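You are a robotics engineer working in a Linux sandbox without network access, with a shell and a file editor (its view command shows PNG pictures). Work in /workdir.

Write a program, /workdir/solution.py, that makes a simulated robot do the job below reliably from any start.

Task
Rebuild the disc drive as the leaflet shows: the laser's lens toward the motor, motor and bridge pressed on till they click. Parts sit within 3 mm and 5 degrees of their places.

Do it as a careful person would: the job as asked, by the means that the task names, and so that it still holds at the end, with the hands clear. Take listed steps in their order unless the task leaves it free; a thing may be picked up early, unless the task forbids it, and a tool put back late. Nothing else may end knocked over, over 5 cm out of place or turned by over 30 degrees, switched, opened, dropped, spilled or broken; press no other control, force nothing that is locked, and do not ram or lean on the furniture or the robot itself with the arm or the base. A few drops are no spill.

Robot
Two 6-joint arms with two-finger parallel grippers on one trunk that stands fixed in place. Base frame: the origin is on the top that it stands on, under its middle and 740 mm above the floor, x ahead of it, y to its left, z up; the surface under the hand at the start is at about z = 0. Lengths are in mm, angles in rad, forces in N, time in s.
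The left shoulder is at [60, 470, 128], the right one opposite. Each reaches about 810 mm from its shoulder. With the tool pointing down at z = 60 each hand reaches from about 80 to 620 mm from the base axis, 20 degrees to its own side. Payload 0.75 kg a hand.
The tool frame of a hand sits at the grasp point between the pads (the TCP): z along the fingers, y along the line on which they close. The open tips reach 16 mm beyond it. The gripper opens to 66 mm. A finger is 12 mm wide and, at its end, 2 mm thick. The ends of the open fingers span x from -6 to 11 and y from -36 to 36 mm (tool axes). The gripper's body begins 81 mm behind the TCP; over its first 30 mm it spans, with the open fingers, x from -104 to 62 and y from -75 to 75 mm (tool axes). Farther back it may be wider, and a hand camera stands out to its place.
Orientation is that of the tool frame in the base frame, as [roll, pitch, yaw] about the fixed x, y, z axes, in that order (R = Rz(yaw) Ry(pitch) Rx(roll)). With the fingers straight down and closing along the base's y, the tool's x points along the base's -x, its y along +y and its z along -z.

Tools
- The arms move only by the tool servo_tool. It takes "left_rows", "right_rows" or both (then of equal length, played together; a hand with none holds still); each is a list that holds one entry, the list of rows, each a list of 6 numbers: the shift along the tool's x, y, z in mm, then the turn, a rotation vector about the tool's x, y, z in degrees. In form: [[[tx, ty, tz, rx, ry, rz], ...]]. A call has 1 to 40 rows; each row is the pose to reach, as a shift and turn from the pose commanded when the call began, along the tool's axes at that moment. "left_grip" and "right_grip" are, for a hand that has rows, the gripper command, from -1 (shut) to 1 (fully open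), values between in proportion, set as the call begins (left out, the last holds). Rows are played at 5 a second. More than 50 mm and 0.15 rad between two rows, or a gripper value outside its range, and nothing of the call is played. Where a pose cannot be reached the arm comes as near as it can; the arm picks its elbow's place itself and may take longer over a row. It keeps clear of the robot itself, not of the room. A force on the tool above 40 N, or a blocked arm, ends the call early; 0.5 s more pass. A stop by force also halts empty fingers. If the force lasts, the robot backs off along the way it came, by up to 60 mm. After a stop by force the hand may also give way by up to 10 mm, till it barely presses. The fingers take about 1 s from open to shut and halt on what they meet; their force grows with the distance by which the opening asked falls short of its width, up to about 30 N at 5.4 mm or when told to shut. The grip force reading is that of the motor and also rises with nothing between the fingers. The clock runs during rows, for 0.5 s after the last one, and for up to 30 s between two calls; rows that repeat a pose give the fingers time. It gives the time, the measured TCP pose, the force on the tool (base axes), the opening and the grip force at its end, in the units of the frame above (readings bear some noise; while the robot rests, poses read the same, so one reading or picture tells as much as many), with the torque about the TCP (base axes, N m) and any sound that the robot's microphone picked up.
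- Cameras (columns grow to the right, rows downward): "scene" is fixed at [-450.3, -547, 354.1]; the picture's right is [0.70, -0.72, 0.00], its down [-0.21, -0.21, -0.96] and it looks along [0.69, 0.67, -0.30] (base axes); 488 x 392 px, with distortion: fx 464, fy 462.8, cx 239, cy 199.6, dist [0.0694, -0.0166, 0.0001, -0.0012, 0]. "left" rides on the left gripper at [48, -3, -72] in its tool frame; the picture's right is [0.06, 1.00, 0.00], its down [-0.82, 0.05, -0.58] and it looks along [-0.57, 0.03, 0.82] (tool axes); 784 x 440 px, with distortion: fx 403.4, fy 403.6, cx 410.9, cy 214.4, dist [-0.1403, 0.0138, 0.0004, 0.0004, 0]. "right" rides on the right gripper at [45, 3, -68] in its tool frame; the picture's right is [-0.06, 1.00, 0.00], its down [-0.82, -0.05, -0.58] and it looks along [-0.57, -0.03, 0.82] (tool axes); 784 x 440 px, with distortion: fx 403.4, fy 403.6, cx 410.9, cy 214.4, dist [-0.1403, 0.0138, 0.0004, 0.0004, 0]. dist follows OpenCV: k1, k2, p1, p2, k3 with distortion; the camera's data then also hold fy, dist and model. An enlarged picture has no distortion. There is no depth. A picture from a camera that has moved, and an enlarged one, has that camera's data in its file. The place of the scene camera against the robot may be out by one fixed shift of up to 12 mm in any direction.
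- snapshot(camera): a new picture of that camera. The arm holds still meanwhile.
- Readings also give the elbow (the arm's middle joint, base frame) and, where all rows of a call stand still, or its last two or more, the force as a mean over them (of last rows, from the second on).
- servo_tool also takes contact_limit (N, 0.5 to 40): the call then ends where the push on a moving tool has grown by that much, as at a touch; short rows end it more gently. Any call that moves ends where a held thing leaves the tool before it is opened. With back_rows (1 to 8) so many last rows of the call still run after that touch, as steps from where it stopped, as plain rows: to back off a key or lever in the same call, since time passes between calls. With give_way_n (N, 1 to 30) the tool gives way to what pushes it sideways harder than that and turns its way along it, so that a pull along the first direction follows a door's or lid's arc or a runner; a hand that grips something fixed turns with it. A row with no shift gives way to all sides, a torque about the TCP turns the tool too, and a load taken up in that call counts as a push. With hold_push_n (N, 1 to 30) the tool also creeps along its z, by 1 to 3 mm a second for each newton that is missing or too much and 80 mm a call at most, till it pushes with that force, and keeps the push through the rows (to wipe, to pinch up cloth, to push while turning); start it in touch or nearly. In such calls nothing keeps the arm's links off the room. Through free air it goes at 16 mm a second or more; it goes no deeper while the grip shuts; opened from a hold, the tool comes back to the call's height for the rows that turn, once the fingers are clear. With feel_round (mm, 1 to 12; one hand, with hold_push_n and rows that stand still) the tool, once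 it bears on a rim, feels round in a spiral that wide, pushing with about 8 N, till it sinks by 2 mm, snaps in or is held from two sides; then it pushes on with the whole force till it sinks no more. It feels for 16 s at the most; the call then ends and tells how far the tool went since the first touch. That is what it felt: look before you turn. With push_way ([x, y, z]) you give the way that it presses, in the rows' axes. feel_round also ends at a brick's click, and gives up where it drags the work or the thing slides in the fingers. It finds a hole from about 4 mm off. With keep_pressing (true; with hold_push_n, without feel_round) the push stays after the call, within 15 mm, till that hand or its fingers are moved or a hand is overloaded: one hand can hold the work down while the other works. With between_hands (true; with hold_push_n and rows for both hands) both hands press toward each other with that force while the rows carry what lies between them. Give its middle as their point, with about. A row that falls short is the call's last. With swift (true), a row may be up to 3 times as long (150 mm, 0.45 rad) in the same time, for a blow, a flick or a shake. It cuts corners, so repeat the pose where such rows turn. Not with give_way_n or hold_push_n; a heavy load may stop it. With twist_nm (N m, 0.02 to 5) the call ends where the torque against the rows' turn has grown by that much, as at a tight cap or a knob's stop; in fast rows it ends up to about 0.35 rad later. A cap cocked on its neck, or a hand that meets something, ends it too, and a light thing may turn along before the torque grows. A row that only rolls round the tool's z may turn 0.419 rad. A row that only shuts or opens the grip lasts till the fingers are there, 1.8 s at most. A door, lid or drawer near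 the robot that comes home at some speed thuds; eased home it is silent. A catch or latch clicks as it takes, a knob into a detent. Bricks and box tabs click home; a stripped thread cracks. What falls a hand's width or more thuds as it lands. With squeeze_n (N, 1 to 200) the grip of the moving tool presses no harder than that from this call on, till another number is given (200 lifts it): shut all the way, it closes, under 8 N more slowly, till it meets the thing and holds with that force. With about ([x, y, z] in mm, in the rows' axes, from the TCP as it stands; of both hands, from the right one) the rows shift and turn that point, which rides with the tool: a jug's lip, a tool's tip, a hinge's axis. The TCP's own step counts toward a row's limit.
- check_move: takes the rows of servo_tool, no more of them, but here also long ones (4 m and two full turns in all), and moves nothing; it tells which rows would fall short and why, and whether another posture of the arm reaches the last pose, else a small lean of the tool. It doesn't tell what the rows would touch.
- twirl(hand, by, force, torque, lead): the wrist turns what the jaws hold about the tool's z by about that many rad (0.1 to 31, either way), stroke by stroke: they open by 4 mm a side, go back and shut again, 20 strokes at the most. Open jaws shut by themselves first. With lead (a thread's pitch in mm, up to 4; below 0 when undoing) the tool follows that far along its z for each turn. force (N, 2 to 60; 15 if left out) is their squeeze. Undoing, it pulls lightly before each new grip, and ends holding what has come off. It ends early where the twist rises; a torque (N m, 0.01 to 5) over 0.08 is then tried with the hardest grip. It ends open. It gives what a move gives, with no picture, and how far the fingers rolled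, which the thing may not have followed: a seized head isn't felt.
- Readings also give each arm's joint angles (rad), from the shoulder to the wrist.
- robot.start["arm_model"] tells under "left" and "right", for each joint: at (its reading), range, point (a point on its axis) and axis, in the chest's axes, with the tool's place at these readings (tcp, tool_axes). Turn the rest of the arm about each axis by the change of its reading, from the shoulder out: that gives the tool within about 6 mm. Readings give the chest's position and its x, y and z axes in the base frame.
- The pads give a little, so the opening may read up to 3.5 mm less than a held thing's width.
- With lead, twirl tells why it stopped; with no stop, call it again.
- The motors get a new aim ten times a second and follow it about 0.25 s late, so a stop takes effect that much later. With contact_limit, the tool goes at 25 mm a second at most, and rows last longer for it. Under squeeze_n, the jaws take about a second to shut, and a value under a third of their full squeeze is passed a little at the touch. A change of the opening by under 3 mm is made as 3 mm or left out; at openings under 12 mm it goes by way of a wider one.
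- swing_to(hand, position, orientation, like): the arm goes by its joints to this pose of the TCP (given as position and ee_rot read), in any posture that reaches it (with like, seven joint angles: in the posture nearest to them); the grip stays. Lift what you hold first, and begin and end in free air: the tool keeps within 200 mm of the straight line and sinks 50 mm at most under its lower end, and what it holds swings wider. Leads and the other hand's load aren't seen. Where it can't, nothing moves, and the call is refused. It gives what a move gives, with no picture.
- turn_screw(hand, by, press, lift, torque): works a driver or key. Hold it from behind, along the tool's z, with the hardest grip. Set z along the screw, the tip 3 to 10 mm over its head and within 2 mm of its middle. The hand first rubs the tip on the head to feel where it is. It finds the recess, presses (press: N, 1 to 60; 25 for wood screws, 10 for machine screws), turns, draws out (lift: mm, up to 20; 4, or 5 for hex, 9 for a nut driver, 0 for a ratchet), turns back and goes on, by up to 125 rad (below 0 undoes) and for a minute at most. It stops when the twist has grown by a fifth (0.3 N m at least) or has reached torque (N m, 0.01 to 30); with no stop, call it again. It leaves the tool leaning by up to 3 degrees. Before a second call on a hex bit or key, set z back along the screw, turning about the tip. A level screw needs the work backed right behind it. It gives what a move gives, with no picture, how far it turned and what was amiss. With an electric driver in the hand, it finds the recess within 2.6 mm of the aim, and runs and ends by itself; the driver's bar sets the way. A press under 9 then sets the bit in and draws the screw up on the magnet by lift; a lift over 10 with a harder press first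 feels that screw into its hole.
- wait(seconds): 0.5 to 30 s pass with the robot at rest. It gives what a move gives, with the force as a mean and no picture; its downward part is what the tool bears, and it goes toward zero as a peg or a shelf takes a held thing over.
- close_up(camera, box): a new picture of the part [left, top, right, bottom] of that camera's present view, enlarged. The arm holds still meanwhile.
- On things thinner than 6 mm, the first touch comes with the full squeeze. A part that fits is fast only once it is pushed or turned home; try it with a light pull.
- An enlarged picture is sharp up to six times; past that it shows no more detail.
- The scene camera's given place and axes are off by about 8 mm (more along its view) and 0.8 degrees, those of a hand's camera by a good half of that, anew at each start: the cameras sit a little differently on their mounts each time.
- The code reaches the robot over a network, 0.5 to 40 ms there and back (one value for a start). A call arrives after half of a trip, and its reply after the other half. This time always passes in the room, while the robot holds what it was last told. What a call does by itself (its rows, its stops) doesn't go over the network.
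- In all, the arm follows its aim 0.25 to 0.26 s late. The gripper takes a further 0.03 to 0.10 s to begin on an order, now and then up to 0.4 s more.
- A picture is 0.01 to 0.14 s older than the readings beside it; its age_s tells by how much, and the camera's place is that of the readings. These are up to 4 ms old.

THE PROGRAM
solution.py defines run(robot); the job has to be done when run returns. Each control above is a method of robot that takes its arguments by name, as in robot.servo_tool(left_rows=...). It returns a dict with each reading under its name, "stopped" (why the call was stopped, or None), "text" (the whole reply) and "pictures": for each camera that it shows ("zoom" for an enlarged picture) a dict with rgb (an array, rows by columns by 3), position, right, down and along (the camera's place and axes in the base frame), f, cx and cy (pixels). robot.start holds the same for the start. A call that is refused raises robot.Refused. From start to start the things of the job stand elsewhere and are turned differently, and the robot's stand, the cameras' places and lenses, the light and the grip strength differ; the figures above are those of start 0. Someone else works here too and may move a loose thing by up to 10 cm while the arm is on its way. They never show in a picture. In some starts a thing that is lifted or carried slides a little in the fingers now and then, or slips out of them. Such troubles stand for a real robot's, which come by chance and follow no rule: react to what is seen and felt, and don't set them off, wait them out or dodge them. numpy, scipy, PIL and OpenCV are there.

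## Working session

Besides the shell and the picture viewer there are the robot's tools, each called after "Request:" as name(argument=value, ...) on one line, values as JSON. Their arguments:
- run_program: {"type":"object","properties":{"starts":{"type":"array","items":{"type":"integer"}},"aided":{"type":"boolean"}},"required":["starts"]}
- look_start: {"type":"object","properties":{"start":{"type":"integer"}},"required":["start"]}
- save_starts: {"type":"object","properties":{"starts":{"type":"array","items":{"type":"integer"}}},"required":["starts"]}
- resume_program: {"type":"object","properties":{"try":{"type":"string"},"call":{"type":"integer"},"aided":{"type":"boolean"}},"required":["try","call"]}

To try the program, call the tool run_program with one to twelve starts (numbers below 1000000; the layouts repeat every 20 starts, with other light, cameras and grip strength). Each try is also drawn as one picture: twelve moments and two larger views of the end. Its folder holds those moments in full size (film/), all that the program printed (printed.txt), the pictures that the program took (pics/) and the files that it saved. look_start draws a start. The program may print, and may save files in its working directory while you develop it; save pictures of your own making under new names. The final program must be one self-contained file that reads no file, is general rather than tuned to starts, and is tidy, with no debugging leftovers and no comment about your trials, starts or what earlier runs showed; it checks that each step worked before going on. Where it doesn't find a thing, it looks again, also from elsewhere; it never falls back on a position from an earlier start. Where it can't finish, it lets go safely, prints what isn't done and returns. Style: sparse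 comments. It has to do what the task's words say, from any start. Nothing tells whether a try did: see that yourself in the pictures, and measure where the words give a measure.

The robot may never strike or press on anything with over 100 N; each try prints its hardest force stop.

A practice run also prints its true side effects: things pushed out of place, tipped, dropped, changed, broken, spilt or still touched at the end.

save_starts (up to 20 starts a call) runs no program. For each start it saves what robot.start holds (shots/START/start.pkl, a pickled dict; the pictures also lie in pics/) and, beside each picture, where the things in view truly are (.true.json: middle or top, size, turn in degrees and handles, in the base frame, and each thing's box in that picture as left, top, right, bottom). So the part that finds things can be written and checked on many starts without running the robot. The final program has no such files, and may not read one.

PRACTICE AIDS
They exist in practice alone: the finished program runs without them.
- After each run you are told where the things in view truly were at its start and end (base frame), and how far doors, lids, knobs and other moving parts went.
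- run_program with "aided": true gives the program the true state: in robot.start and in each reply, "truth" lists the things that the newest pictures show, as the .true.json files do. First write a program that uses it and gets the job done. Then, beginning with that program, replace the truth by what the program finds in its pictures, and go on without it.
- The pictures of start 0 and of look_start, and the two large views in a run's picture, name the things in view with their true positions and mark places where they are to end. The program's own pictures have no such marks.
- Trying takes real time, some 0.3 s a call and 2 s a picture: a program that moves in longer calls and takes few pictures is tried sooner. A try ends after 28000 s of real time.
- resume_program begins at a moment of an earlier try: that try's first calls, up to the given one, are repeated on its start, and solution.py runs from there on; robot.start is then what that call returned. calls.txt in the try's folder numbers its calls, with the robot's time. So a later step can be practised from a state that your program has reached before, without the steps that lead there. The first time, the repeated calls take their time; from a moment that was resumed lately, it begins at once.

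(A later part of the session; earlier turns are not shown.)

```bash
cd /workdir && cat src/a_vision.py
```

```text
import re
from copy import copy
from itertools import islice

import cv2
import numpy as np
from scipy.spatial.transform import Rotation

UP = np.array([0.0, 0.0, 1.0])


# ---------------------------------------------------------------- poses

def pose(R=None, p=(0, 0, 0)):
    T = np.eye(4)
    if R is not None:
        T[:3, :3] = R
    T[:3, 3] = p
    return T


def inv(T):
    return pose(T[:3, :3].T, -T[:3, :3].T @ T[:3, 3])


def rot(vector):
    return cv2.Rodrigues(np.asarray(vector, float))[0]


def rotvec(R):
    v = np.array([R[2, 1] - R[1, 2], R[0, 2] - R[2, 0], R[1, 0] - R[0, 1]]) / 2
    sine = np.sqrt(v @ v)
    return v * np.arctan2(sine, (R[0, 0] + R[1, 1] + R[2, 2] - 1) / 2) / (sine + 1e-15)


def spin(degrees):
    return rot(UP * np.radians(degrees))


def onto(a, b):
    """The least rotation that takes direction a to direction b."""
    axis = np.cross(a, b)
    return rot(unit(axis) * np.arctan2(np.linalg.norm(axis), a @ b))


def apply(T, P):
    return np.asarray(P, float) @ T[:3, :3].T + T[:3, 3]


def unit(v):
    return v / (np.linalg.norm(v, axis=-1, keepdims=True) + 1e-12)


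def moved(T, x):
    """T shifted by x[:3] and turned by x[3:] about its own origin, in the outer axes."""
    return pose(rot(x[3:]) @ T[:3, :3], T[:3, 3] + x[:3])


def raised(T, dz):
    return pose(T[:3, :3], T[:3, 3] + dz * UP)


def tilt(T):
    return np.degrees(np.arccos(np.clip(T[2, 2], -1, 1)))


def gap(A, B):
    """The x for which moved(B, x) is A."""
    return np.r_[A[:3, 3] - B[:3, 3], rotvec(A[:3, :3] @ B[:3, :3].T)]


def jacobian(f, x, h=1e-4):
    y = f(x)
    return np.array([(f(x + h * e) - y) / h for e in np.eye(len(x))]).T


# ---------------------------------------------------------------- colours

BOARD, TABLE, WHITE, GREY, DARK, YELLOW, BRASS, ORANGE, RED, BLUE, GREEN = range(11)

# Mean and spread of log(R/G), log(B/G) and of the log brightness against the board's.
HUES = np.array([
    [-0.21, 0.13, -0.10, 0.06, 0.06, 0.45], [-0.22, -0.15, -0.55, 0.06, 0.07, 0.45],
    [0.01, -0.04, 0.20, 0.06, 0.08, 0.28], [-0.01, 0.00, -0.50, 0.06, 0.07, 0.30],
    [-0.02, 0.00, -1.45, 0.08, 0.09, 0.45], [0.19, -1.25, -0.10, 0.09, 0.35, 0.45],
    [0.17, -0.55, -0.85, 0.12, 0.22, 0.45], [0.65, -1.10, 0.10, 0.18, 0.38, 0.40],
    [0.95, -0.08, -0.30, 0.30, 0.14, 0.50], [-0.55, 0.52, -0.10, 0.20, 0.14, 0.50],
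    [-0.85, -0.45, -0.60, 0.22, 0.12, 0.50]], np.float32)

# What a paint may also look like in shade or glare.
LOOKS = np.eye(len(HUES), dtype=np.float32)
LOOKS[WHITE, GREY] = 0.6
LOOKS[GREY, [WHITE, DARK]] = 0.7, 0.8
LOOKS[DARK, GREY] = 0.6
LOOKS[YELLOW, BRASS] = 0.5
LOOKS[BRASS, [YELLOW, ORANGE, DARK]] = 0.6, 0.5, 0.4


def chroma(rgb):
    v = np.log(rgb.astype(np.float32) + 6)
    return np.stack([v[..., 0] - v[..., 1], v[..., 2] - v[..., 1], v.max(-1)], -1)


# ---------------------------------------------------------------- shapes

class Shape:
    """Solids, and the edges that they show.

    solids: boxes (x0, x1, y0, y1, z0, z1, paint) and upright cylinders (x, y, radius, z0, z1, paint);
    blanks: solids whose edges are not used; rings: level circles (x, y, radius, z); lines: pairs of points;
    bores: upright holes (x, y, radius, z0, z1) right through it; stress: how much more the rings and lines count.
    """

    def __init__(self, solids=(), blanks=(), rings=(), lines=(), step=2.0, bores=(), stress=1):
        boxes, rounds = ([s for s in list(solids) + list(blanks) if len(s) == n] for n in (7, 6))
        self.boxes = np.array(boxes, float).reshape(-1, 7)[:, :6]
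        self.rounds = np.array(rounds, float).reshape(-1, 6)[:, :5]
        self.paint = np.array([s[-1] for s in boxes + rounds], int)
        self.drums = [s[:5] for s in solids if len(s) == 6]
        self.step, self.bores = step, bores
        self.parts = []
        axes = np.eye(3)
        for ends in [np.reshape(s[:6], (3, 2)).astype(float) for s in solids if len(s) == 7]:
            for k in range(3):
                i, j = (k + 1) % 3, (k + 2) % 3
                for a in (0, 1):
                    for b in (0, 1):
                        p = axes[i] * ends[i, a] + axes[j] * ends[j, b]
                        self._line(p + axes[k] * ends[k, 0], p + axes[k] * ends[k, 1],
                                   axes[i] * (2 * a - 1), axes[j] * (2 * b - 1))
        for x, y, r, z0, z1 in self.drums:
            self._circle(x, y, r, z1, UP, True)
            self._circle(x, y, r, z0, -UP, True)
        for x, y, r, z0, z1 in bores:
            self._circle(x, y, r, z1, UP, False)
            self._circle(x, y, r, z0, UP, False)
        self.step /= stress
        for x, y, r, z in rings:
            self._circle(x, y, r, z, UP if z > 0 else -UP, False)
        for a, b in lines:
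            self._line(np.array(a, float), np.array(b, float), UP, -UP)
        self.points, self.tangents, self.face_a, self.face_b = [np.vstack(c) for c in zip(*self.parts)]
        cloud = [self.points]
        for x, y, r, z0, z1 in self.rounds:
            t = np.linspace(0, 2 * np.pi, int(2 * r) + 6, endpoint=False)
            cloud += [np.c_[x + r * np.cos(t), y + r * np.sin(t), z + 0 * t] for z in np.linspace(z0, z1, int((z1 - z0) / 4) + 2)]
            cloud += [np.c_[x + k * np.cos(t), y + k * np.sin(t), z1 + 0 * t] for k in np.arange(r - 3, 6, -3)]
        self.cloud = np.vstack(cloud)
        self.centre = (self.cloud.min(0) + self.cloud.max(0)) / 2
        self.radius = np.linalg.norm(self.cloud - self.centre, axis=1).max()

    def _spread(self, length, least=1):
        n = max(least, int(length / self.step + 0.37))
        return ((np.arange(n) + 0.5) / n)[:, None]

    def _line(self, a, b, face_a, face_b):
        length = np.linalg.norm(b - a)
        if length > 1.3 * self.step:
            P = a + self._spread(length) * (b - a)
            self.parts.append([P] + [np.tile(v, (len(P), 1)) for v in (unit(b - a), face_a, face_b)])

    def _circle(self, x, y, r, z, face, solid):
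        t = 2 * np.pi * self._spread(2 * np.pi * r, 8)
        out = np.hstack([np.cos(t), np.sin(t), 0 * t])
        flat = np.tile(face, (len(t), 1))
        self.parts.append([[x, y, z] + r * out, np.cross(UP, out), flat, out if solid else flat])

    def edges(self, eye):
        """Edge points, their directions, and which of them face the eye."""
        P, D = [self.points], [self.tangents]
        to_eye = unit(eye - self.points)
        facing = [np.maximum((to_eye * self.face_a).sum(1), (to_eye * self.face_b).sum(1)) > 0.03]
        for x, y, r, z0, z1 in self.drums:
            d = eye[:2] - [x, y]
            half = np.arccos(min(1.0, r / (np.hypot(*d) + 1e-9)))
            z = z0 + self._spread(z1 - z0) * (z1 - z0)
            steep = np.hypot(*d) > r + 0.15 * abs(eye[2] - z1) and z1 - z0 > self.step
            for a in np.arctan2(d[1], d[0]) + np.array([-half, half]):
                P.append([x + r * np.cos(a), y + r * np.sin(a), 0] + z * UP)
                D.append(np.tile(UP, (len(z), 1)))
                facing.append(np.full(len(z), steep))
        return np.vstack(P), np.vstack(D), np.concatenate(facing)

    def _entries(self, P, d, grow=0.0):
        """For each ray P + t d and each solid, grown by so much, the first t >= 0 inside it, or infinity."""
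        P, d = P.reshape(-1, 1, 3), d.reshape(-1, 1, 3)
        d = np.where(np.abs(d) < 1e-6, 1e-6, d)
        a = (self.boxes[:, 0::2] - grow - P) / d
        b = (self.boxes[:, 1::2] + grow - P) / d
        near, far = np.minimum(a, b).max(2), np.maximum(a, b).min(2)
        o = P[..., :2] - self.rounds[:, :2]
        a, b = (d[..., :2] ** 2).sum(2), (o * d[..., :2]).sum(2)
        half = np.sqrt(np.maximum(b * b - a * ((o * o).sum(2) - (self.rounds[:, 2] + grow) ** 2), 0))
        u = (self.rounds[:, 3] - grow - P[..., 2]) / d[..., 2]
        v = (self.rounds[:, 4] + grow - P[..., 2]) / d[..., 2]
        near = np.maximum(np.hstack([near, np.maximum((-b - half) / a, np.minimum(u, v))]), 0)
        far = np.hstack([far, np.minimum((-b + half) / a, np.maximum(u, v))])
        return np.where(near < far, near, np.inf)

    def hides(self, P, eye, grow=-0.08):
        hidden = (self._entries(P, eye - P, grow) < 1).any(1)
        for x, y, r, z0, z1 in self.bores:
            rims = [P + (eye - P) * np.maximum((z - P[:, 2:]) / (eye[2] - P[:, 2:]), 0) for z in (z0, z1)]
            low, high = (np.hypot(*(rim[:, :2] - [x, y]).T) for rim in rims)
            hidden &= (low > r + 0.05 - max(grow, 0)) | (high > r - 0.6 - grow) | (eye[2] < z1)
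        return hidden

    def cast(self, P, d):
        """The paint that each ray meets first (or -1), and how far along."""
        t = self._entries(P, d)
        return np.where(np.isfinite(t).any(1), self.paint[t.argmin(1)], -1), t.min(1)


# ---------------------------------------------------------------- pictures

class Picture:
    def __init__(self, data):
        self.rgb = np.ascontiguousarray(data["rgb"])
        self.height, self.width = self.rgb.shape[:2]
        self.f = float(data["f"])
        self.K = np.array([[self.f, 0, data["cx"]], [0, data.get("fy", self.f), data["cy"]], [0, 0, 1]])
        self.dist = np.array(data.get("dist", np.zeros(5)), float)
        axes = np.array([data["right"], data["down"], data["along"]], float).T
        self.given = pose(Rotation.from_matrix(axes).as_matrix(), data["position"])
        self.covered = np.zeros((self.height, self.width), bool)
        self.tone = cv2.GaussianBlur(np.sqrt(self.rgb.astype(np.float32) + 20) * 20, (0, 0), 0.7)
        soft = cv2.GaussianBlur(self.tone, (0, 0), 0.6)
        gx, gy = (cv2.Sobel(soft, cv2.CV_32F, *d) / 8 for d in ((1, 0), (0, 1)))
        self.slopes = np.dstack([(gx * gx).sum(2), (gx * gy).sum(2), (gy * gy).sum(2)])
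        self.cast = np.float32([0, 0, 5.2])

    def project(self, P):
        z = np.maximum(P[..., 2], 1.0)
        x, y = P[..., 0] / z, P[..., 1] / z
        k1, k2, p1, p2 = self.dist[:4]
        r2 = x * x + y * y
        g = 1 + k1 * np.minimum(r2, 2.5) + k2 * np.minimum(r2, 2.5) ** 2
        u = x * g + 2 * p1 * x * y + p2 * (r2 + 2 * x * x)
        v = y * g + p1 * (r2 + 2 * y * y) + 2 * p2 * x * y
        return np.stack([u * self.K[0, 0] + self.K[0, 2], v * self.K[1, 1] + self.K[1, 2]], -1)

    def rays(self, uv):
        uv = np.asarray(uv, float).reshape(-1, 1, 2)
        xy = cv2.undistortPointsIter(uv, self.K, self.dist, None, None, (cv2.TERM_CRITERIA_COUNT, 12, 0))[:, 0]
        return np.c_[xy, np.ones(len(xy))]

    def shows(self, P, margin=3):
        """Which points (camera frame) lie in the picture and not behind the fingers."""
        uv = self.project(P)
        ok = (P[:, 2] > 20) & (uv > margin).all(1) & (uv < [self.width - 1 - margin, self.height - 1 - margin]).all(1)
        u, v = np.round(uv[ok]).astype(int).T
        ok[ok] = ~self.covered[v, u]
        return ok

    def sample(self, image, uv):
        uv = uv.astype(np.float32)
        return cv2.remap(image, uv[..., 0], uv[..., 1], cv2.INTER_LINEAR, borderMode=cv2.BORDER_REPLICATE)

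    def balance(self, cast):
        """Takes the colour cast and the exposure from the board and the table."""
        F = chroma(cv2.blur(self.rgb, (3, 3))[::5, ::5][~self.covered[::5, ::5]])
        self.cast = cast
        for width in (0.11, 0.06):
            offsets = [F - HUES[k, :3] - [0, 0, 0.1] for k in (BOARD, TABLE)]
            near = np.vstack([o[(np.hypot(*(o - self.cast)[:, :2].T) < width) & (o[:, 2] > 4.3)] for o in offsets])
            if len(near) > 300:
                self.cast = np.median(near, axis=0).astype(np.float32)

    def paints(self, P):
        """How well the picture shows each paint at a grid of points (camera frame)."""
        F = chroma(self.sample(self.rgb, self.project(P))) - self.cast
        p = (1 + (((F[..., None, :] - HUES[:, :3]) / HUES[:, 3:]) ** 2).sum(-1) / 6) ** -4.5
        p /= p.sum(-1, keepdims=True)
        return p @ LOOKS.T * self.shows(P.reshape(-1, 3), 1).reshape(*P.shape[:2], 1)


def edgeness(S, nx, ny):
    """How plainly the structure tensors show an edge with this normal."""
    across = S[..., 0] * nx * nx + 2 * S[..., 1] * nx * ny + S[..., 2] * ny * ny
    total = S[..., 0] + S[..., 2] + 1e-3
    return across / (total + 50) * (across / total) ** 3


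class Outline:
    """The edges of a shape that a picture should show, with the shape at T in the camera frame."""

    def __init__(self, picture, shape, T, others=(), whole=False):
        self.picture = picture
        eye = inv(T)[:3, 3]
        P, D, ok = shape.edges(eye)
        C = apply(T, P)
        ok &= picture.shows(C) | whole
        ok &= np.abs((D * unit(eye - P)).sum(1)) < 0.97
        ok[ok] = ~shape.hides(P[ok], eye)
        for other, at, grow in others:
            back = inv(at)
            ok[ok] = ~other.hides(apply(back, C[ok]), back[:3, 3], grow)
        self.P, self.D = P[ok], D[ok]

    def drawn(self, T):
        """Pixel places and unit normals."""
        uv = self.picture.project(apply(T, self.P))
        along = unit(self.picture.project(apply(T, self.P + 0.1 * self.D)) - uv)
        return uv, along[:, ::-1] * [-1, 1]

    def seek(self, T, reach, keep=4):
        """Finds the strongest image edges within reach (pixels) across each edge point."""
        pic = self.picture
        uv, normal = self.drawn(T)
        along = normal[:, ::-1] * [-1, 1]
        s = np.arange(-reach - 1.5, reach + 1.6, 0.5)
        line = uv[:, None] + s[None, :, None] * normal[:, None]
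        tone = sum(pic.sample(pic.tone, line + k * along[:, None]) for k in (-1.6, 0, 1.6)) / 3
        g = np.linalg.norm(tone[:, 3:] - tone[:, :-3], axis=2) / 1.5
        s = (s[3:] + s[:-3]) / 2
        a, b, c = g[:, :-2], g[:, 1:-1], g[:, 2:]
        strength = np.where((b > a) & (b >= c), b, 0)
        at = s[1:-1] + 0.25 * (a - c) / np.minimum(a - 2 * b + c, -1e-6)
        best = np.argsort(-strength, axis=1)[:, :keep]
        strength, at = np.take_along_axis(strength, best, 1), np.take_along_axis(at, best, 1)
        at = np.where(strength > 0, at, 0)
        self.weight = np.clip((strength - 3.0) / 7.0, 0, 1)
        found = uv[:, None] + at[..., None] * normal[:, None]
        self.found = pic.rays(found).reshape(len(uv), -1, 3)[..., :2]
        C = apply(T, self.P)
        D = self.D @ T[:3, :3].T
        flat = unit(D[:, :2] - C[:, :2] / C[:, 2:] * D[:, 2:])
        self.normal = flat[:, ::-1] * [-1, 1]

    def misfit(self, T, scale):
        """Residuals (pixels), weights and the Jacobian against moved(T, x)."""
        C = apply(T, self.P)
        xy = C[:, :2] / C[:, 2:]
        f = self.picture.f
        r = f * ((xy[:, None] - self.found) * self.normal[:, None]).sum(2)
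        w = self.weight * np.maximum(1 - (r / scale) ** 2, 0) ** 2
        pick = np.argmax(w, axis=1)[:, None]
        r, w = np.take_along_axis(r, pick, 1)[:, 0], np.take_along_axis(w, pick, 1)[:, 0]
        J = f * np.c_[self.normal, -(self.normal * xy).sum(1)] / C[:, 2:]
        return r, w, np.hstack([J, np.cross(C - T[:3, 3], J)])

    def slide(self, T, reach, count=3):
        """The best few shifts (pixels) of the whole outline, with their scores."""
        uv, n = self.drawn(T)
        uv, n = uv[::1 + len(uv) // 350], n[::1 + len(n) // 350]
        stride = 1.0 if reach < 25 else 2.0
        s = np.arange(-reach, reach + 0.1, stride)
        shifts = np.stack(np.meshgrid(s, s), -1).reshape(-1, 2)
        S = self.picture.sample(self.picture.slopes, uv[:, None] + shifts[None])
        score = edgeness(S, np.float32(n[:, :1]), np.float32(n[:, 1:])).mean(0).reshape(len(s), len(s))
        peaks = np.flatnonzero(score >= cv2.dilate(score, np.ones((3, 3), np.uint8)))
        peaks = peaks[np.argsort(-score.ravel()[peaks])[:count]]
        return [(shifts[k], score.ravel()[k]) for k in peaks]


class Fit:
    """score: the share of the edges that were found; merit also weighs how telling they are, and the guess."""

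    def __init__(self, T, score, merit, count, information):
        self.T, self.score, self.merit, self.count, self.information = T, score, merit, count, information


NO_FIT = Fit(np.eye(4), 0.0, -1.0, 0, np.zeros((6, 6)))


def fittest(fits):
    return max(fits, key=lambda fit: fit.merit, default=NO_FIT)


def belief(shift, turn):
    """Information matrix for a doubt of so many mm and degrees."""
    return np.diag(1 / np.r_[np.broadcast_to(shift, 3), np.radians(np.broadcast_to(turn, 3))] ** 2)


def turned(information, R):
    both = np.kron(np.eye(2), R[:3, :3])
    return both @ information @ both.T


def match(picture, shape, poses, reach):
    """Slides each pose (camera frame) across the line of sight to where the colours fit best.
    Gives (score, pose) pairs, the best first."""
    step = min(shape.radius / 9, 4.0)
    centre = apply(poses[0], shape.centre)
    u = unit(np.cross([0, 1, 0], centre))
    v = unit(np.cross(centre, u))
    inner, extra = int(shape.radius / step + 3.5), int(np.ceil(reach / step))
    s = np.arange(-inner - extra, inner + extra + 1) * step
    grid = centre + s[None, :, None] * u + s[:, None, None] * v
    paints = np.unique(shape.paint)
    seen = np.ascontiguousarray(picture.paints(grid)[..., paints], np.float32)
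    window = grid[extra:len(s) - extra, extra:len(s) - extra]
    found = []
    for T in poses:
        shift = apply(T, shape.centre) - centre
        paint = shape.cast(inv(T)[:3, 3], (window + shift) @ T[:3, :3])[0].reshape(window.shape[:2])
        rim = (cv2.dilate(np.uint8(paint >= 0), np.ones((5, 5))) > 0) & (paint < 0)
        masks = paint[..., None] == paints
        area = masks.sum((0, 1))
        share = np.sqrt(area) / (np.sqrt(area).sum() + 1e-9)
        kernel = share * (masks / np.maximum(area, 1) - rim[..., None] / max(rim.sum(), 1))
        _, score, _, (i, j) = cv2.minMaxLoc(cv2.matchTemplate(seen, np.float32(kernel), cv2.TM_CCORR))
        found.append((score, pose(T[:3, :3], T[:3, 3] - shift + step * ((i - extra) * u + (j - extra) * v))))
    return sorted(found, key=lambda pair: -pair[0])


def sweep(picture, shape, poses, reach):
    """Like match, but goes by the edges."""
    centre = apply(poses[0], shape.centre)
    middle, scale = picture.project(centre), centre[2] / picture.f
    cell = max(shape.radius / 46 / scale, 1.0)
    extra, half = int(reach / scale / cell), int((1.5 * shape.radius + reach) / scale / cell)
    s = cell * np.arange(-half, half + 1)
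    u, v = np.meshgrid(np.float32(middle[0] + s), np.float32(middle[1] + s))
    maps = []
    for a in np.arange(12) * np.pi / 12:
        edges = edgeness(picture.slopes, *np.float32([np.cos(a), np.sin(a)])) * ~picture.covered
        edges = cv2.GaussianBlur(cv2.dilate(edges, np.ones((int(cell + 0.5) * 2 + 1,) * 2)), (0, 0), 0.75 * cell)
        maps.append(cv2.remap(edges, u, v, cv2.INTER_LINEAR))
    found = []
    for T in poses:
        uv, n = (a[::1 + len(a) // 200] for a in Outline(picture, shape, T, whole=True).drawn(T))
        cells = np.clip(np.int32((uv - middle) / cell + half + 0.5), extra, 2 * half - extra)
        ways = np.int32(np.round(np.arctan2(n[:, 1], n[:, 0]) * 12 / np.pi)) % 12
        scores = sum(maps[k][j - extra:j + extra + 1, i - extra:i + extra + 1] for (i, j), k in zip(cells, ways))
        _, score, _, place = cv2.minMaxLoc(scores / len(ways))
        ray = picture.rays(middle + cell * (np.array(place) - extra))[0]
        found.append((score, moved(T, np.r_[ray * centre[2] - centre, 0, 0, 0])))
    return sorted(found, key=lambda pair: -pair[0])


def refine(picture, shape, T, guess, prior, others=(), scales=(5, 3, 1.8)):
    """Pulls the shape's pose onto the picture's edges; prior is the information in the guess."""
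    for scale in scales:
        outline = Outline(picture, shape, T, others)
        if len(outline.P) < 12:
            return NO_FIT
        outline.seek(T, scale + 2)
        noise = max(1.0, len(outline.P) / 150) * (scale / 3) ** 2
        for _ in range(5):
            r, w, J = outline.misfit(T, scale)
            H = J.T @ (J * w[:, None]) / noise
            T = moved(T, -np.linalg.solve(H + prior, J.T @ (w * r) / noise + prior @ gap(T, guess)))
    r, w, J = outline.misfit(T, scales[-1])
    leverage = (J * np.linalg.solve(J.T @ J / noise + prior, J.T).T).sum(1)
    strayed = gap(T, guess) @ prior @ gap(T, guess)
    return Fit(T, float(w.mean()), (w.mean() + np.average(w, weights=leverage)) / 2 - 0.004 * min(strayed, 25), len(w), H)


def locate(picture, shape, guess, prior, reach=12, others=(), tries=3, depths=(0,)):
    """Like refine, for a guess that may be off by reach pixels, and by these depths along the line of sight."""
    fits = []
    for depth in depths:
        start = moved(guess, np.r_[depth * unit(apply(guess, shape.centre)), 0, 0, 0])
        outline = Outline(picture, shape, start, others)
        if len(outline.P) < 12:
            continue
        scale = np.median(apply(start, outline.P)[:, 2]) / picture.f
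        for shift, _ in outline.slide(start, reach, tries):
            fits.append(refine(picture, shape, moved(start, np.r_[shift * scale, 0, 0, 0, 0]), guess, prior, others))
    return fittest(fits)


def shake(picture, shape, T, others, rounds):
    """Jolts a fit about and lets it settle again, to get it out of a false match."""
    loose, best, random = belief(30, 8), NO_FIT, np.random.default_rng(rounds)
    for k in range(rounds):
        best = fittest([best, refine(picture, shape, T, T, loose, others, (14, 9, 5, 3, 1.8))])
        if best is NO_FIT:
            break
        spread = np.linalg.cholesky(np.linalg.inv(best.information / 150 + loose))
        T = moved(best.T, spread @ random.normal(0, 1 + k % 2, 6))
    return best
```

```bash
cd /workdir && cat src/b_parts.py src/c_arm.py
```

```text
from a_vision import *

# ---------------------------------------------------------------- the drive
# The bench frame lies on the table under the middle of the chassis, x toward the leaflet.
# A part's own frame lies in the middle of its underside, with the bench's axes once it is fitted.

FLOOR, STANDS, DECK_LEVEL, TOWER_TOP = 11.3, 16.0, 23.2, 50.0
POSTS = [(48, 42), (-48, 42), (48, 2), (-48, 2)]
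PINS = {"small gear": (-15.5, -46), "large gear": (-46, -46)}
SIDES = (-1, 1)


def span(side, a, b):
    return sorted((side * a, side * b))


def loop(corners):
    return list(zip(corners, corners[1:] + corners[:1]))


def oblong(x0, x1, y0, y1, z):
    return loop([(x0, y0, z), (x1, y0, z), (x1, y1, z), (x0, y1, z)])


def chassis_shape(with_board):
    solids = [(-75, 75, -85, 85, 8, FLOOR, GREY), (73, 75, -85, 85, FLOOR, 20, DARK), (-75, -72, -85, 85, 8, 24, DARK),
              (24, 68, -78, -24, FLOOR, 12.8, GREEN), (48, -58, 9.9, 12.8, 25.5, GREY)]
    rings = []
    for s in SIDES:
        solids += [(-72, 75, *span(s, 83, 85), FLOOR, 20, DARK), (-31.8, -8.2, *span(s, 72.5, 82.9), FLOOR, TOWER_TOP, DARK),
                   (-20, s * 77.6, 2.4, TOWER_TOP, 57.4, DARK)]
        rings += [(-20, s * 77.6, 1, 59)]
        for t in SIDES:
            solids += [(*span(t, 75.6, 83.7), *span(s, 50, 93.7), 8, 14, DARK), (*span(t, 45, 75.6), *span(s, 85.6, 93.7), 8, 14, DARK)]
    solids += [(x, y, 2.45, FLOOR, 30, GREY) for x, y in POSTS] + [(x, y, 1.9, FLOOR, 23.3, GREY) for x, y in PINS.values()]
    rings += [(x, y, 1, 32) for x, y in POSTS] + [(x, y, 0.8, 25.3) for x, y in PINS.values()]
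    if with_board:
        solids += [(-150, 150, -340, 340, 0, 8, BOARD), (-50, 139, 14.5, 8, 15.5, DARK)]
        solids += [(x - 4, x + 4, 195, 265, 8, STANDS, DARK) for x in (-84, -16)] + [(56, 114, y - 4, y + 4, 8, STANDS, DARK) for y in (168, 272)]
    return Shape(solids, rings=rings)


def gear_shape(teeth, root, tip, paint):
    corners = [(spin(360 * k / teeth) @ [r, y, 5]).tolist() for k in range(teeth)
               for r, y in ((root, -1.15), (tip, -0.55), (tip, 0.55), (root, 1.15))]
    return Shape([(0, 0, 7, 5, 17, paint)], [(0, 0, root + 0.5, 0, 4.9, paint)], [(0, 0, 2.45, 16.3)], loop(corners), 0.8)


CHASSIS, BENCH = chassis_shape(False), chassis_shape(True)


class Kind:
    """A sort of part. grips: (direction of closing in degrees, width); tips: fingertip heights, the best first;
    period: the turn after which it looks the same (0 if it is round); size: its radius seen from above."""

    def __init__(self, name, shape, size, grips, tips, period=0, count=1, squeeze=200):
        self.name, self.shape, self.size = name, shape, size
        self.grips, self.tips, self.period, self.count, self.squeeze = grips, tips, period, count, squeeze
        self.round = period < 90
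        self.large = size > 25
        self.depths = (0, -2, 2, -4, 4, -6, 6) if self.large else (0, -2, 2)

    def phases(self, T):
        """A gear's pose for each way that its teeth may stand."""
        return [T @ pose(spin(a)) for a in (range(0, self.period, 4) if 0 < self.period < 90 else [0])]


DAMPER = Kind("damper", Shape([(0, 0, 7, 0, 12, YELLOW)], rings=[(0, 0, 3.75, 12), (0, 0, 3.75, 0)], step=0.8),
              8, [(0, 14)], (3.5, 5.5, 7.5), count=4, squeeze=5)
SMALL_GEAR = Kind("small gear", gear_shape(18, 10.5, 12.5, RED), 12, [(0, 14)], (8.5, 10.5, 12.5), period=20)
LARGE_GEAR = Kind("large gear", gear_shape(30, 17, 19, WHITE), 18, [(0, 14)], (8.5, 10.5, 12.5), period=12)
DECK = Kind("deck", Shape(
    [(-56, 56, -28, 28, 0, 3.75, DARK), (-20, 0, 16.6, 3.75, 8.75, WHITE)] + [(-37.8, 40.1, *span(s, 25.6, 28), 3.75, 10.55, DARK) for s in SIDES],
    [(0, 44, *span(s, 20.3, 23.8), 5, 8, DARK) for s in SIDES] + [(10.45, 39.9, *span(s, 16.35, 19.6), 3.75, 7.26, WHITE) for s in SIDES]
    + [(-20, 0, 14.75, 3.75, 8.77, DARK), (10.45, 13.7, -19.6, 19.6, 3.75, 7.26, WHITE), (36.5, 39.9, -19.6, 19.6, 3.75, 7.26, WHITE)],
    [(s * 48, t * 20, 3.1, 3.75) for s in SIDES for t in SIDES] + [(-20, 0, 14.75, 8.76)],
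    oblong(13.7, 36.5, -16.35, 16.35, 7.3) + [((x, -18, 8.8), (x, 18, 8.8)) for x in (10.45, 39.9)], 1.5),
    28, [(90, 56)], (1.0, 3.5, 6.5), period=360)
MOTOR = Kind("motor", Shape(
    [(0, 0, 13.15, 0, 12.55, BRASS), (0, 0, 13.55, 12.55, 15.85, DARK)], [(0, 0, 7.35, 15.85, 17, DARK), (0, 0, 4, 17, 19.8, DARK)],
    [(0, 0, 7.38, 15.95)], step=1), 14, [(0, 27)], (7.5, 9.5, 11.0))
LASER = Kind("laser block", Shape(
    [(-10.7, 10.7, -15.85, 15.85, 0, 15.7, GREY)], [(3, 10.65, -13.08, 13.08, 15.7, 15.8, ORANGE), (-4.97, 0, 4.4, 15.7, 15.8, BLUE)],
    [(-4.97, 0, 4.51, 16.07)], oblong(3, 10.65, -13.08, 13.08, 15.85), 2.6, stress=6), 15, [(0, 22), (90, 32)], (7.5, 9.0, 11.0), period=360)
BRIDGE = Kind("bridge", Shape(
    [(-20, 20, -85, 85, 0, 6.3, BLUE)] + [(*span(s, 17.75, 20), -68, 68, 6.3, 11.4, BLUE) for s in SIDES],
    rings=[(0, s * 77.6, 3, 6.3) for s in SIDES], step=1.5, bores=[(0, 22.3, 11.95, 0, 6.3)]), 26, [(0, 40)], (1.0, 3.5, 6.5), period=360)
CLAMP = Kind("disc clamp", Shape(
    [(0, 0, 10.9, 0, 6.1, WHITE), (0, 0, 15.2, 6.1, 8.7, WHITE), (0, 0, 9, 8.7, 19.7, WHITE)], [(0, 0, 6.05, 19.7, 20, DARK)],
    [(0, 0, 6.08, 20.3)], step=1), 15, [(0, 18)], (11.5, 13.5, 15.5))
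KINDS = [DAMPER, SMALL_GEAR, LARGE_GEAR, DECK, MOTOR, LASER, BRIDGE, CLAMP]


class Seat:
    """Where a part goes. depth: how far it sinks from first touch; base: the seat of the part that carries it;
    clicks: it has to be pressed home."""

    def __init__(self, kind, place, depth, base=None, clicks=False):
        self.kind, self.T, self.depth, self.base, self.clicks = kind, pose(p=place), depth, base, clicks
        self.part = None


def leaflet_steps():
    deck = Seat(DECK, (0, 22, DECK_LEVEL), 9)
    bridge = Seat(BRIDGE, (-20, 0, TOWER_TOP), 9, clicks=True)
    return [Seat(DAMPER, (x, y, FLOOR), 20.7) for x, y in POSTS] + [
        Seat(SMALL_GEAR, (*PINS["small gear"], FLOOR), 14), Seat(LARGE_GEAR, (*PINS["large gear"], FLOOR), 14), deck,
        Seat(MOTOR, (-20, 22, DECK_LEVEL + 3.75), 5, deck, clicks=True), Seat(LASER, (25.1, 22, DECK_LEVEL + 3.75), 5, deck), bridge,
        Seat(CLAMP, (-20, 22, TOWER_TOP - 1), 7.5, bridge)]
from a_vision import *

# ---------------------------------------------------------------- arms

UPPER_ARM, FOREARM, HAND = np.array([59.5, 0.0, 300.0]), 300.0, 199.7
LOWEST = np.array([-3.0, -1.7, 0.55, -2.0, 0.25, -2.98])
HIGHEST = np.array([3.0, 1.16, 2.95, 2.0, 2.14, 2.98])
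STIFFNESS = np.array([300.0, 300, 300, 110, 110, 110])
SCATTER = np.array([1.2, 2.0, 3.0, 2.0, 2.5, 3.0]) * 1e-3
BEARING = 11.0


class Trouble(Exception):
    """A step that did not work."""


class NoWay(Trouble):
    """A pose that the arm can't get to."""


class Gone(Trouble):
    """A part is not where it was."""


class Dropped(Gone):
    """A part has left the fingers."""


def about_y(a):
    c, s = np.cos(a), np.sin(a)
    return np.array([[c, 0, s], [0, 1, 0], [-s, 0, c]])


def about_z(a):
    c, s = np.cos(a), np.sin(a)
    return np.array([[c, -s, 0], [s, c, 0], [0, 0, 1]])


def downward(yaw, lean=0.0):
    """Fingers down, the camera looking toward yaw, the tips leaning that way (degrees)."""
    return spin(yaw) @ about_y(-np.radians(lean)) @ np.diag([-1.0, 1.0, -1.0])


def levers(q):
    """The loads on the shoulder and the elbow, about 1 at full stretch."""
    outer = np.sin(q[1] + q[2])
    return (UPPER_ARM @ [np.cos(q[1]), 0, np.sin(q[1])] + FOREARM * outer) / 500, outer


def note(*words):  #dev
    if "LOG" in globals(): jot(len(LOG) - 1, *words)  #dev
    else: print(*words)  #dev
#dev
#dev
class Arm:
    """One arm, in the coordinates of its own readings. Its commands lead each joint by that joint's friction."""

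    def __init__(self, robot, side):
        self.robot, self.side = robot, side
        self.shoulder = np.array([60.0, 470.0 if side == "left" else -470.0, 128.0])
        self.take(robot.start)
        self.command = self.forward(self.q - [0, 0.010, 0.004, 0, 0, 0])
        self.way = np.zeros(6)
        self.band = np.zeros((6, 2))
        self.band_doubt = np.array([np.diag([4e-3, h]) ** 2 for h in (7e-4, 2.5e-3, 1.5e-3, 7e-4, 7e-4, 7e-4)])
        self.sounds = []

    def links(self, q):
        """The elbow, the wrist and the tool's pose."""
        R = about_z(q[0]) @ about_y(q[1])
        elbow = self.shoulder + R @ UPPER_ARM
        R = R @ about_y(q[2])
        wrist = elbow + FOREARM * R[:, 2]
        R = R @ about_z(q[3]) @ about_y(q[4]) @ about_z(q[5])
        return elbow, wrist, pose(R, wrist + HAND * R[:, 2])

    def forward(self, q):
        return self.links(q)[2]

    def joints(self, T):
        w = T[:3, 3] - HAND * T[:3, 2] - self.shoulder
        upper, d = np.linalg.norm(UPPER_ARM), np.linalg.norm(w)
        bend = np.arccos(np.clip((d * d - upper ** 2 - FOREARM ** 2) / (2 * upper * FOREARM), -1, 1))
        skew = np.arctan2(UPPER_ARM[0], UPPER_ARM[2])
        rise = np.arctan2(np.hypot(w[0], w[1]), w[2]) - np.arctan2(FOREARM * np.sin(bend), upper + FOREARM * np.cos(bend))
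        waist = np.arctan2(w[1], w[0])
        R = (about_z(waist) @ about_y(rise + bend)).T @ T[:3, :3]
        return np.array([waist, rise - skew, bend + skew, np.arctan2(R[1, 2], R[0, 2]),
                         np.arccos(np.clip(R[2, 2], -1, 1)), np.arctan2(R[2, 1], -R[2, 0])])

    def lead(self, q):
        """How far the command has to be ahead of each joint: sag, and friction that grows with the load."""
        inner, outer = levers(q)
        middle = np.array([0, -20 * inner, -9 * outer, 0, 0, 0]) * 1e-3 + self.band[:, 0]
        half = np.array([2.3, 13.5 * inner, 6.5 * outer, 1.5, 2.2, 1.5]) * 1e-3 + self.band[:, 1]
        return middle + self.way * np.maximum(half, 0)

    def take(self, reply):
        self.read = pose(Rotation.from_euler("xyz", reply[self.side + "_ee_rot"]).as_matrix(), reply[self.side + "_position"])
        self.q = self.joints(self.read)
        self.opening = reply[self.side + "_opening"]
        self.grip_force = reply[self.side + "_grasp_force"]
        self.force = np.array(reply[self.side + "_ft_force"])
        self.stopped = reply.get("stopped")

    def _rows(self, aims):
        rows, last = [], np.zeros(3)
        for T in inv(self.command) @ np.array(aims):
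            turn = Rotation.from_matrix(T[:3, :3]).as_rotvec()
            last = min(turn, turn - 2 * np.pi * unit(turn), key=lambda v: np.linalg.norm(v - last))
            rows.append(np.r_[T[:3, 3], np.degrees(last)].round(4).tolist())
        return {self.side + "_rows": [rows]}

    def allows(self, path):
        """Whether the arm stays clear of the robot itself along these joint places."""
        aims = self._subdivided([self.forward(q) for q in path])
        return not self._short_rows(aims[::-1 - len(aims) // 40][::-1])

    def gets_to(self, q):
        """Whether the arm is clear of the robot itself at these joint places, whatever the way there."""
        goal = self.forward(q + self.lead(q))
        over = self.joints(raised(goal, 110))
        return 6 not in self._short_rows([self.forward(self.q + (over - self.q) * k / 4) for k in range(1, 5)] + [raised(goal, 40), goal])

    def _short_rows(self, aims):
        try:
            verdict, short, rest = self.robot.check_move(**self._rows(aims))["text"].partition("short")
        except self.robot.Refused:
            return [len(aims)]
        return [int(row) for row in re.findall(r"\d+", rest.split("(")[0])] or [len(aims)] * bool(short)

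    def play(self, aims, **options):
        """Sends commanded poses as they are; True if nothing stopped it."""
        try:
            reply = self.robot.servo_tool(**self._rows(aims), **options)
        except self.robot.Refused as refusal:
            raise Trouble("a move was refused: %s" % refusal)
        self.take(reply)
        self.command = self.read if self.stopped else aims[-1]
        if not self.stopped and "out of reach" in reply["text"]:
            self.stopped, self.command = "out of reach", self.forward(self.q + self.lead(self.q))
        self.sounds += re.findall("snap|click|pop", str(reply.get("heard")))
        if reply.get("heard"): note("heard", reply["heard"])  #dev
        return not self.stopped

    def follow(self, path, learn=True, **options):
        """Goes through these joint places."""
        aims, q, turned_joints = [], self.q, np.zeros(6, bool)
        for goal in path:
            going = np.abs(goal - q) > 2.5e-4
            self.way = np.where(going, np.sign(goal - q), self.way)
            q, turned_joints = np.where(going, goal, q), turned_joints | going
            aims.append(self.forward(q + self.lead(q)))
        aims = self._subdivided(aims)
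        before = self.q
        for k in range(0, len(aims), 20):
            if self.play(aims[k:k + 20], **options) and self.force[2] > BEARING:
                self.stopped = "it bears on something"
            if self.stopped:
                return False
        if learn:
            self._learn(np.linalg.norm(q - before), q - self.q, turned_joints)
        return True

    def _subdivided(self, aims):
        rows, last = [], self.command
        for T in aims:
            x = gap(T, last)
            n = 1 + int(max(np.linalg.norm(x[:3]) / 48, np.linalg.norm(x[3:]) / 0.145))
            rows += [moved(last, x * k / n) for k in range(1, n + 1)]
            last = T
        return rows

    def _learn(self, travel, miss, turned_joints):
        """A small Kalman filter per joint for the middle and the half width of its dead band."""
        for j in range(6):
            self.band_doubt[j] += np.diag([(0.008 * travel) ** 2 + 9e-4 ** 2, (0.001 * travel) ** 2 + 1e-4 ** 2])
            if turned_joints[j]:
                h = np.array([1.0, self.way[j]])
                gain = self.band_doubt[j] @ h / (h @ self.band_doubt[j] @ h + SCATTER[j] ** 2)
                self.band[j] += gain * np.clip(miss[j], -0.015, 0.015)
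                self.band_doubt[j] -= np.outer(gain, h @ self.band_doubt[j])

    def route(self, stops, pace, start=None):
        """Joint places through the stops, swinging round the shoulder and eased in and out; pace is in mm a row, for each leg."""
        knots = [self.read if start is None else start] + list(stops)
        Q = np.array([self.joints(T) for T in knots])
        P = np.array([T[:3, 3] for T in knots]) - self.shoulder
        polar = np.c_[np.hypot(P[:, 0], P[:, 1]), np.unwrap(np.arctan2(P[:, 1], P[:, 0])), P[:, 2]]
        rows = np.maximum(np.linalg.norm(np.diff(P, axis=0), axis=1) / pace, np.abs(np.diff(Q, axis=0)).max(1) / 0.12)
        marks = np.r_[0, np.cumsum(rows + 1e-6)]
        path, done = [], 0.0
        while done < marks[-1]:
            done = min(marks[-1], done + min(1.0, 0.35 + done, 0.15 + 0.5 * (marks[-1] - done)))
            R = self.forward([np.interp(done, marks, column) for column in Q.T])[:3, :3]
            r, a, z = (np.interp(done, marks, column) for column in polar.T)
            path.append(self.joints(pose(R, self.shoulder + [r * np.cos(a), r * np.sin(a), z])))
        return path + path[-1:]

    def glide(self, stops, pace=35.0, **options):
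        return self.follow(self.route(stops, pace), **options)

    def land(self, T, within=0.7, tries=3):
        """Comes to rest at T with every joint turning as it does on the way down, so that the way on down is true."""
        q = self.joints(T)
        run = q - self.joints(raised(T, 9))
        run = np.where(run > -1e-3, 1, -1) * np.maximum(np.abs(run), 0.006)
        for _ in range(tries):
            far = int(np.linalg.norm(gap(self.forward(q - run), self.read)[:3]) / 14)
            start = [self.q + (q - run - self.q) * (k + 1) / (far + 1) for k in range(far)]
            if not self.follow(start + [q - k * run for k in (1, 1, 0.66, 0.33, 0, 0)]):
                return False
            miss = gap(T, self.read)
            if np.hypot(*miss[:2]) < within and abs(miss[2]) < 1.6:
                break
        return True

    def carry_on(self, shift, pace, **options):
        """Shifts the command, which keeps its lead."""
        n = 1 + int(np.linalg.norm(shift[:3]) / pace)
        return self.play([moved(self.command, shift * min(k / n, 1)) for k in range(1, n + 2)], **options)

    def grip(self, opening, rows=6, **options):
        """Sets the fingers (mm; 0 shuts them) while the arm holds still."""
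        return self.play([self.command] * rows, **{self.side + "_grip": float(np.clip(opening / 33 - 1, -1, 1))}, **options)
```

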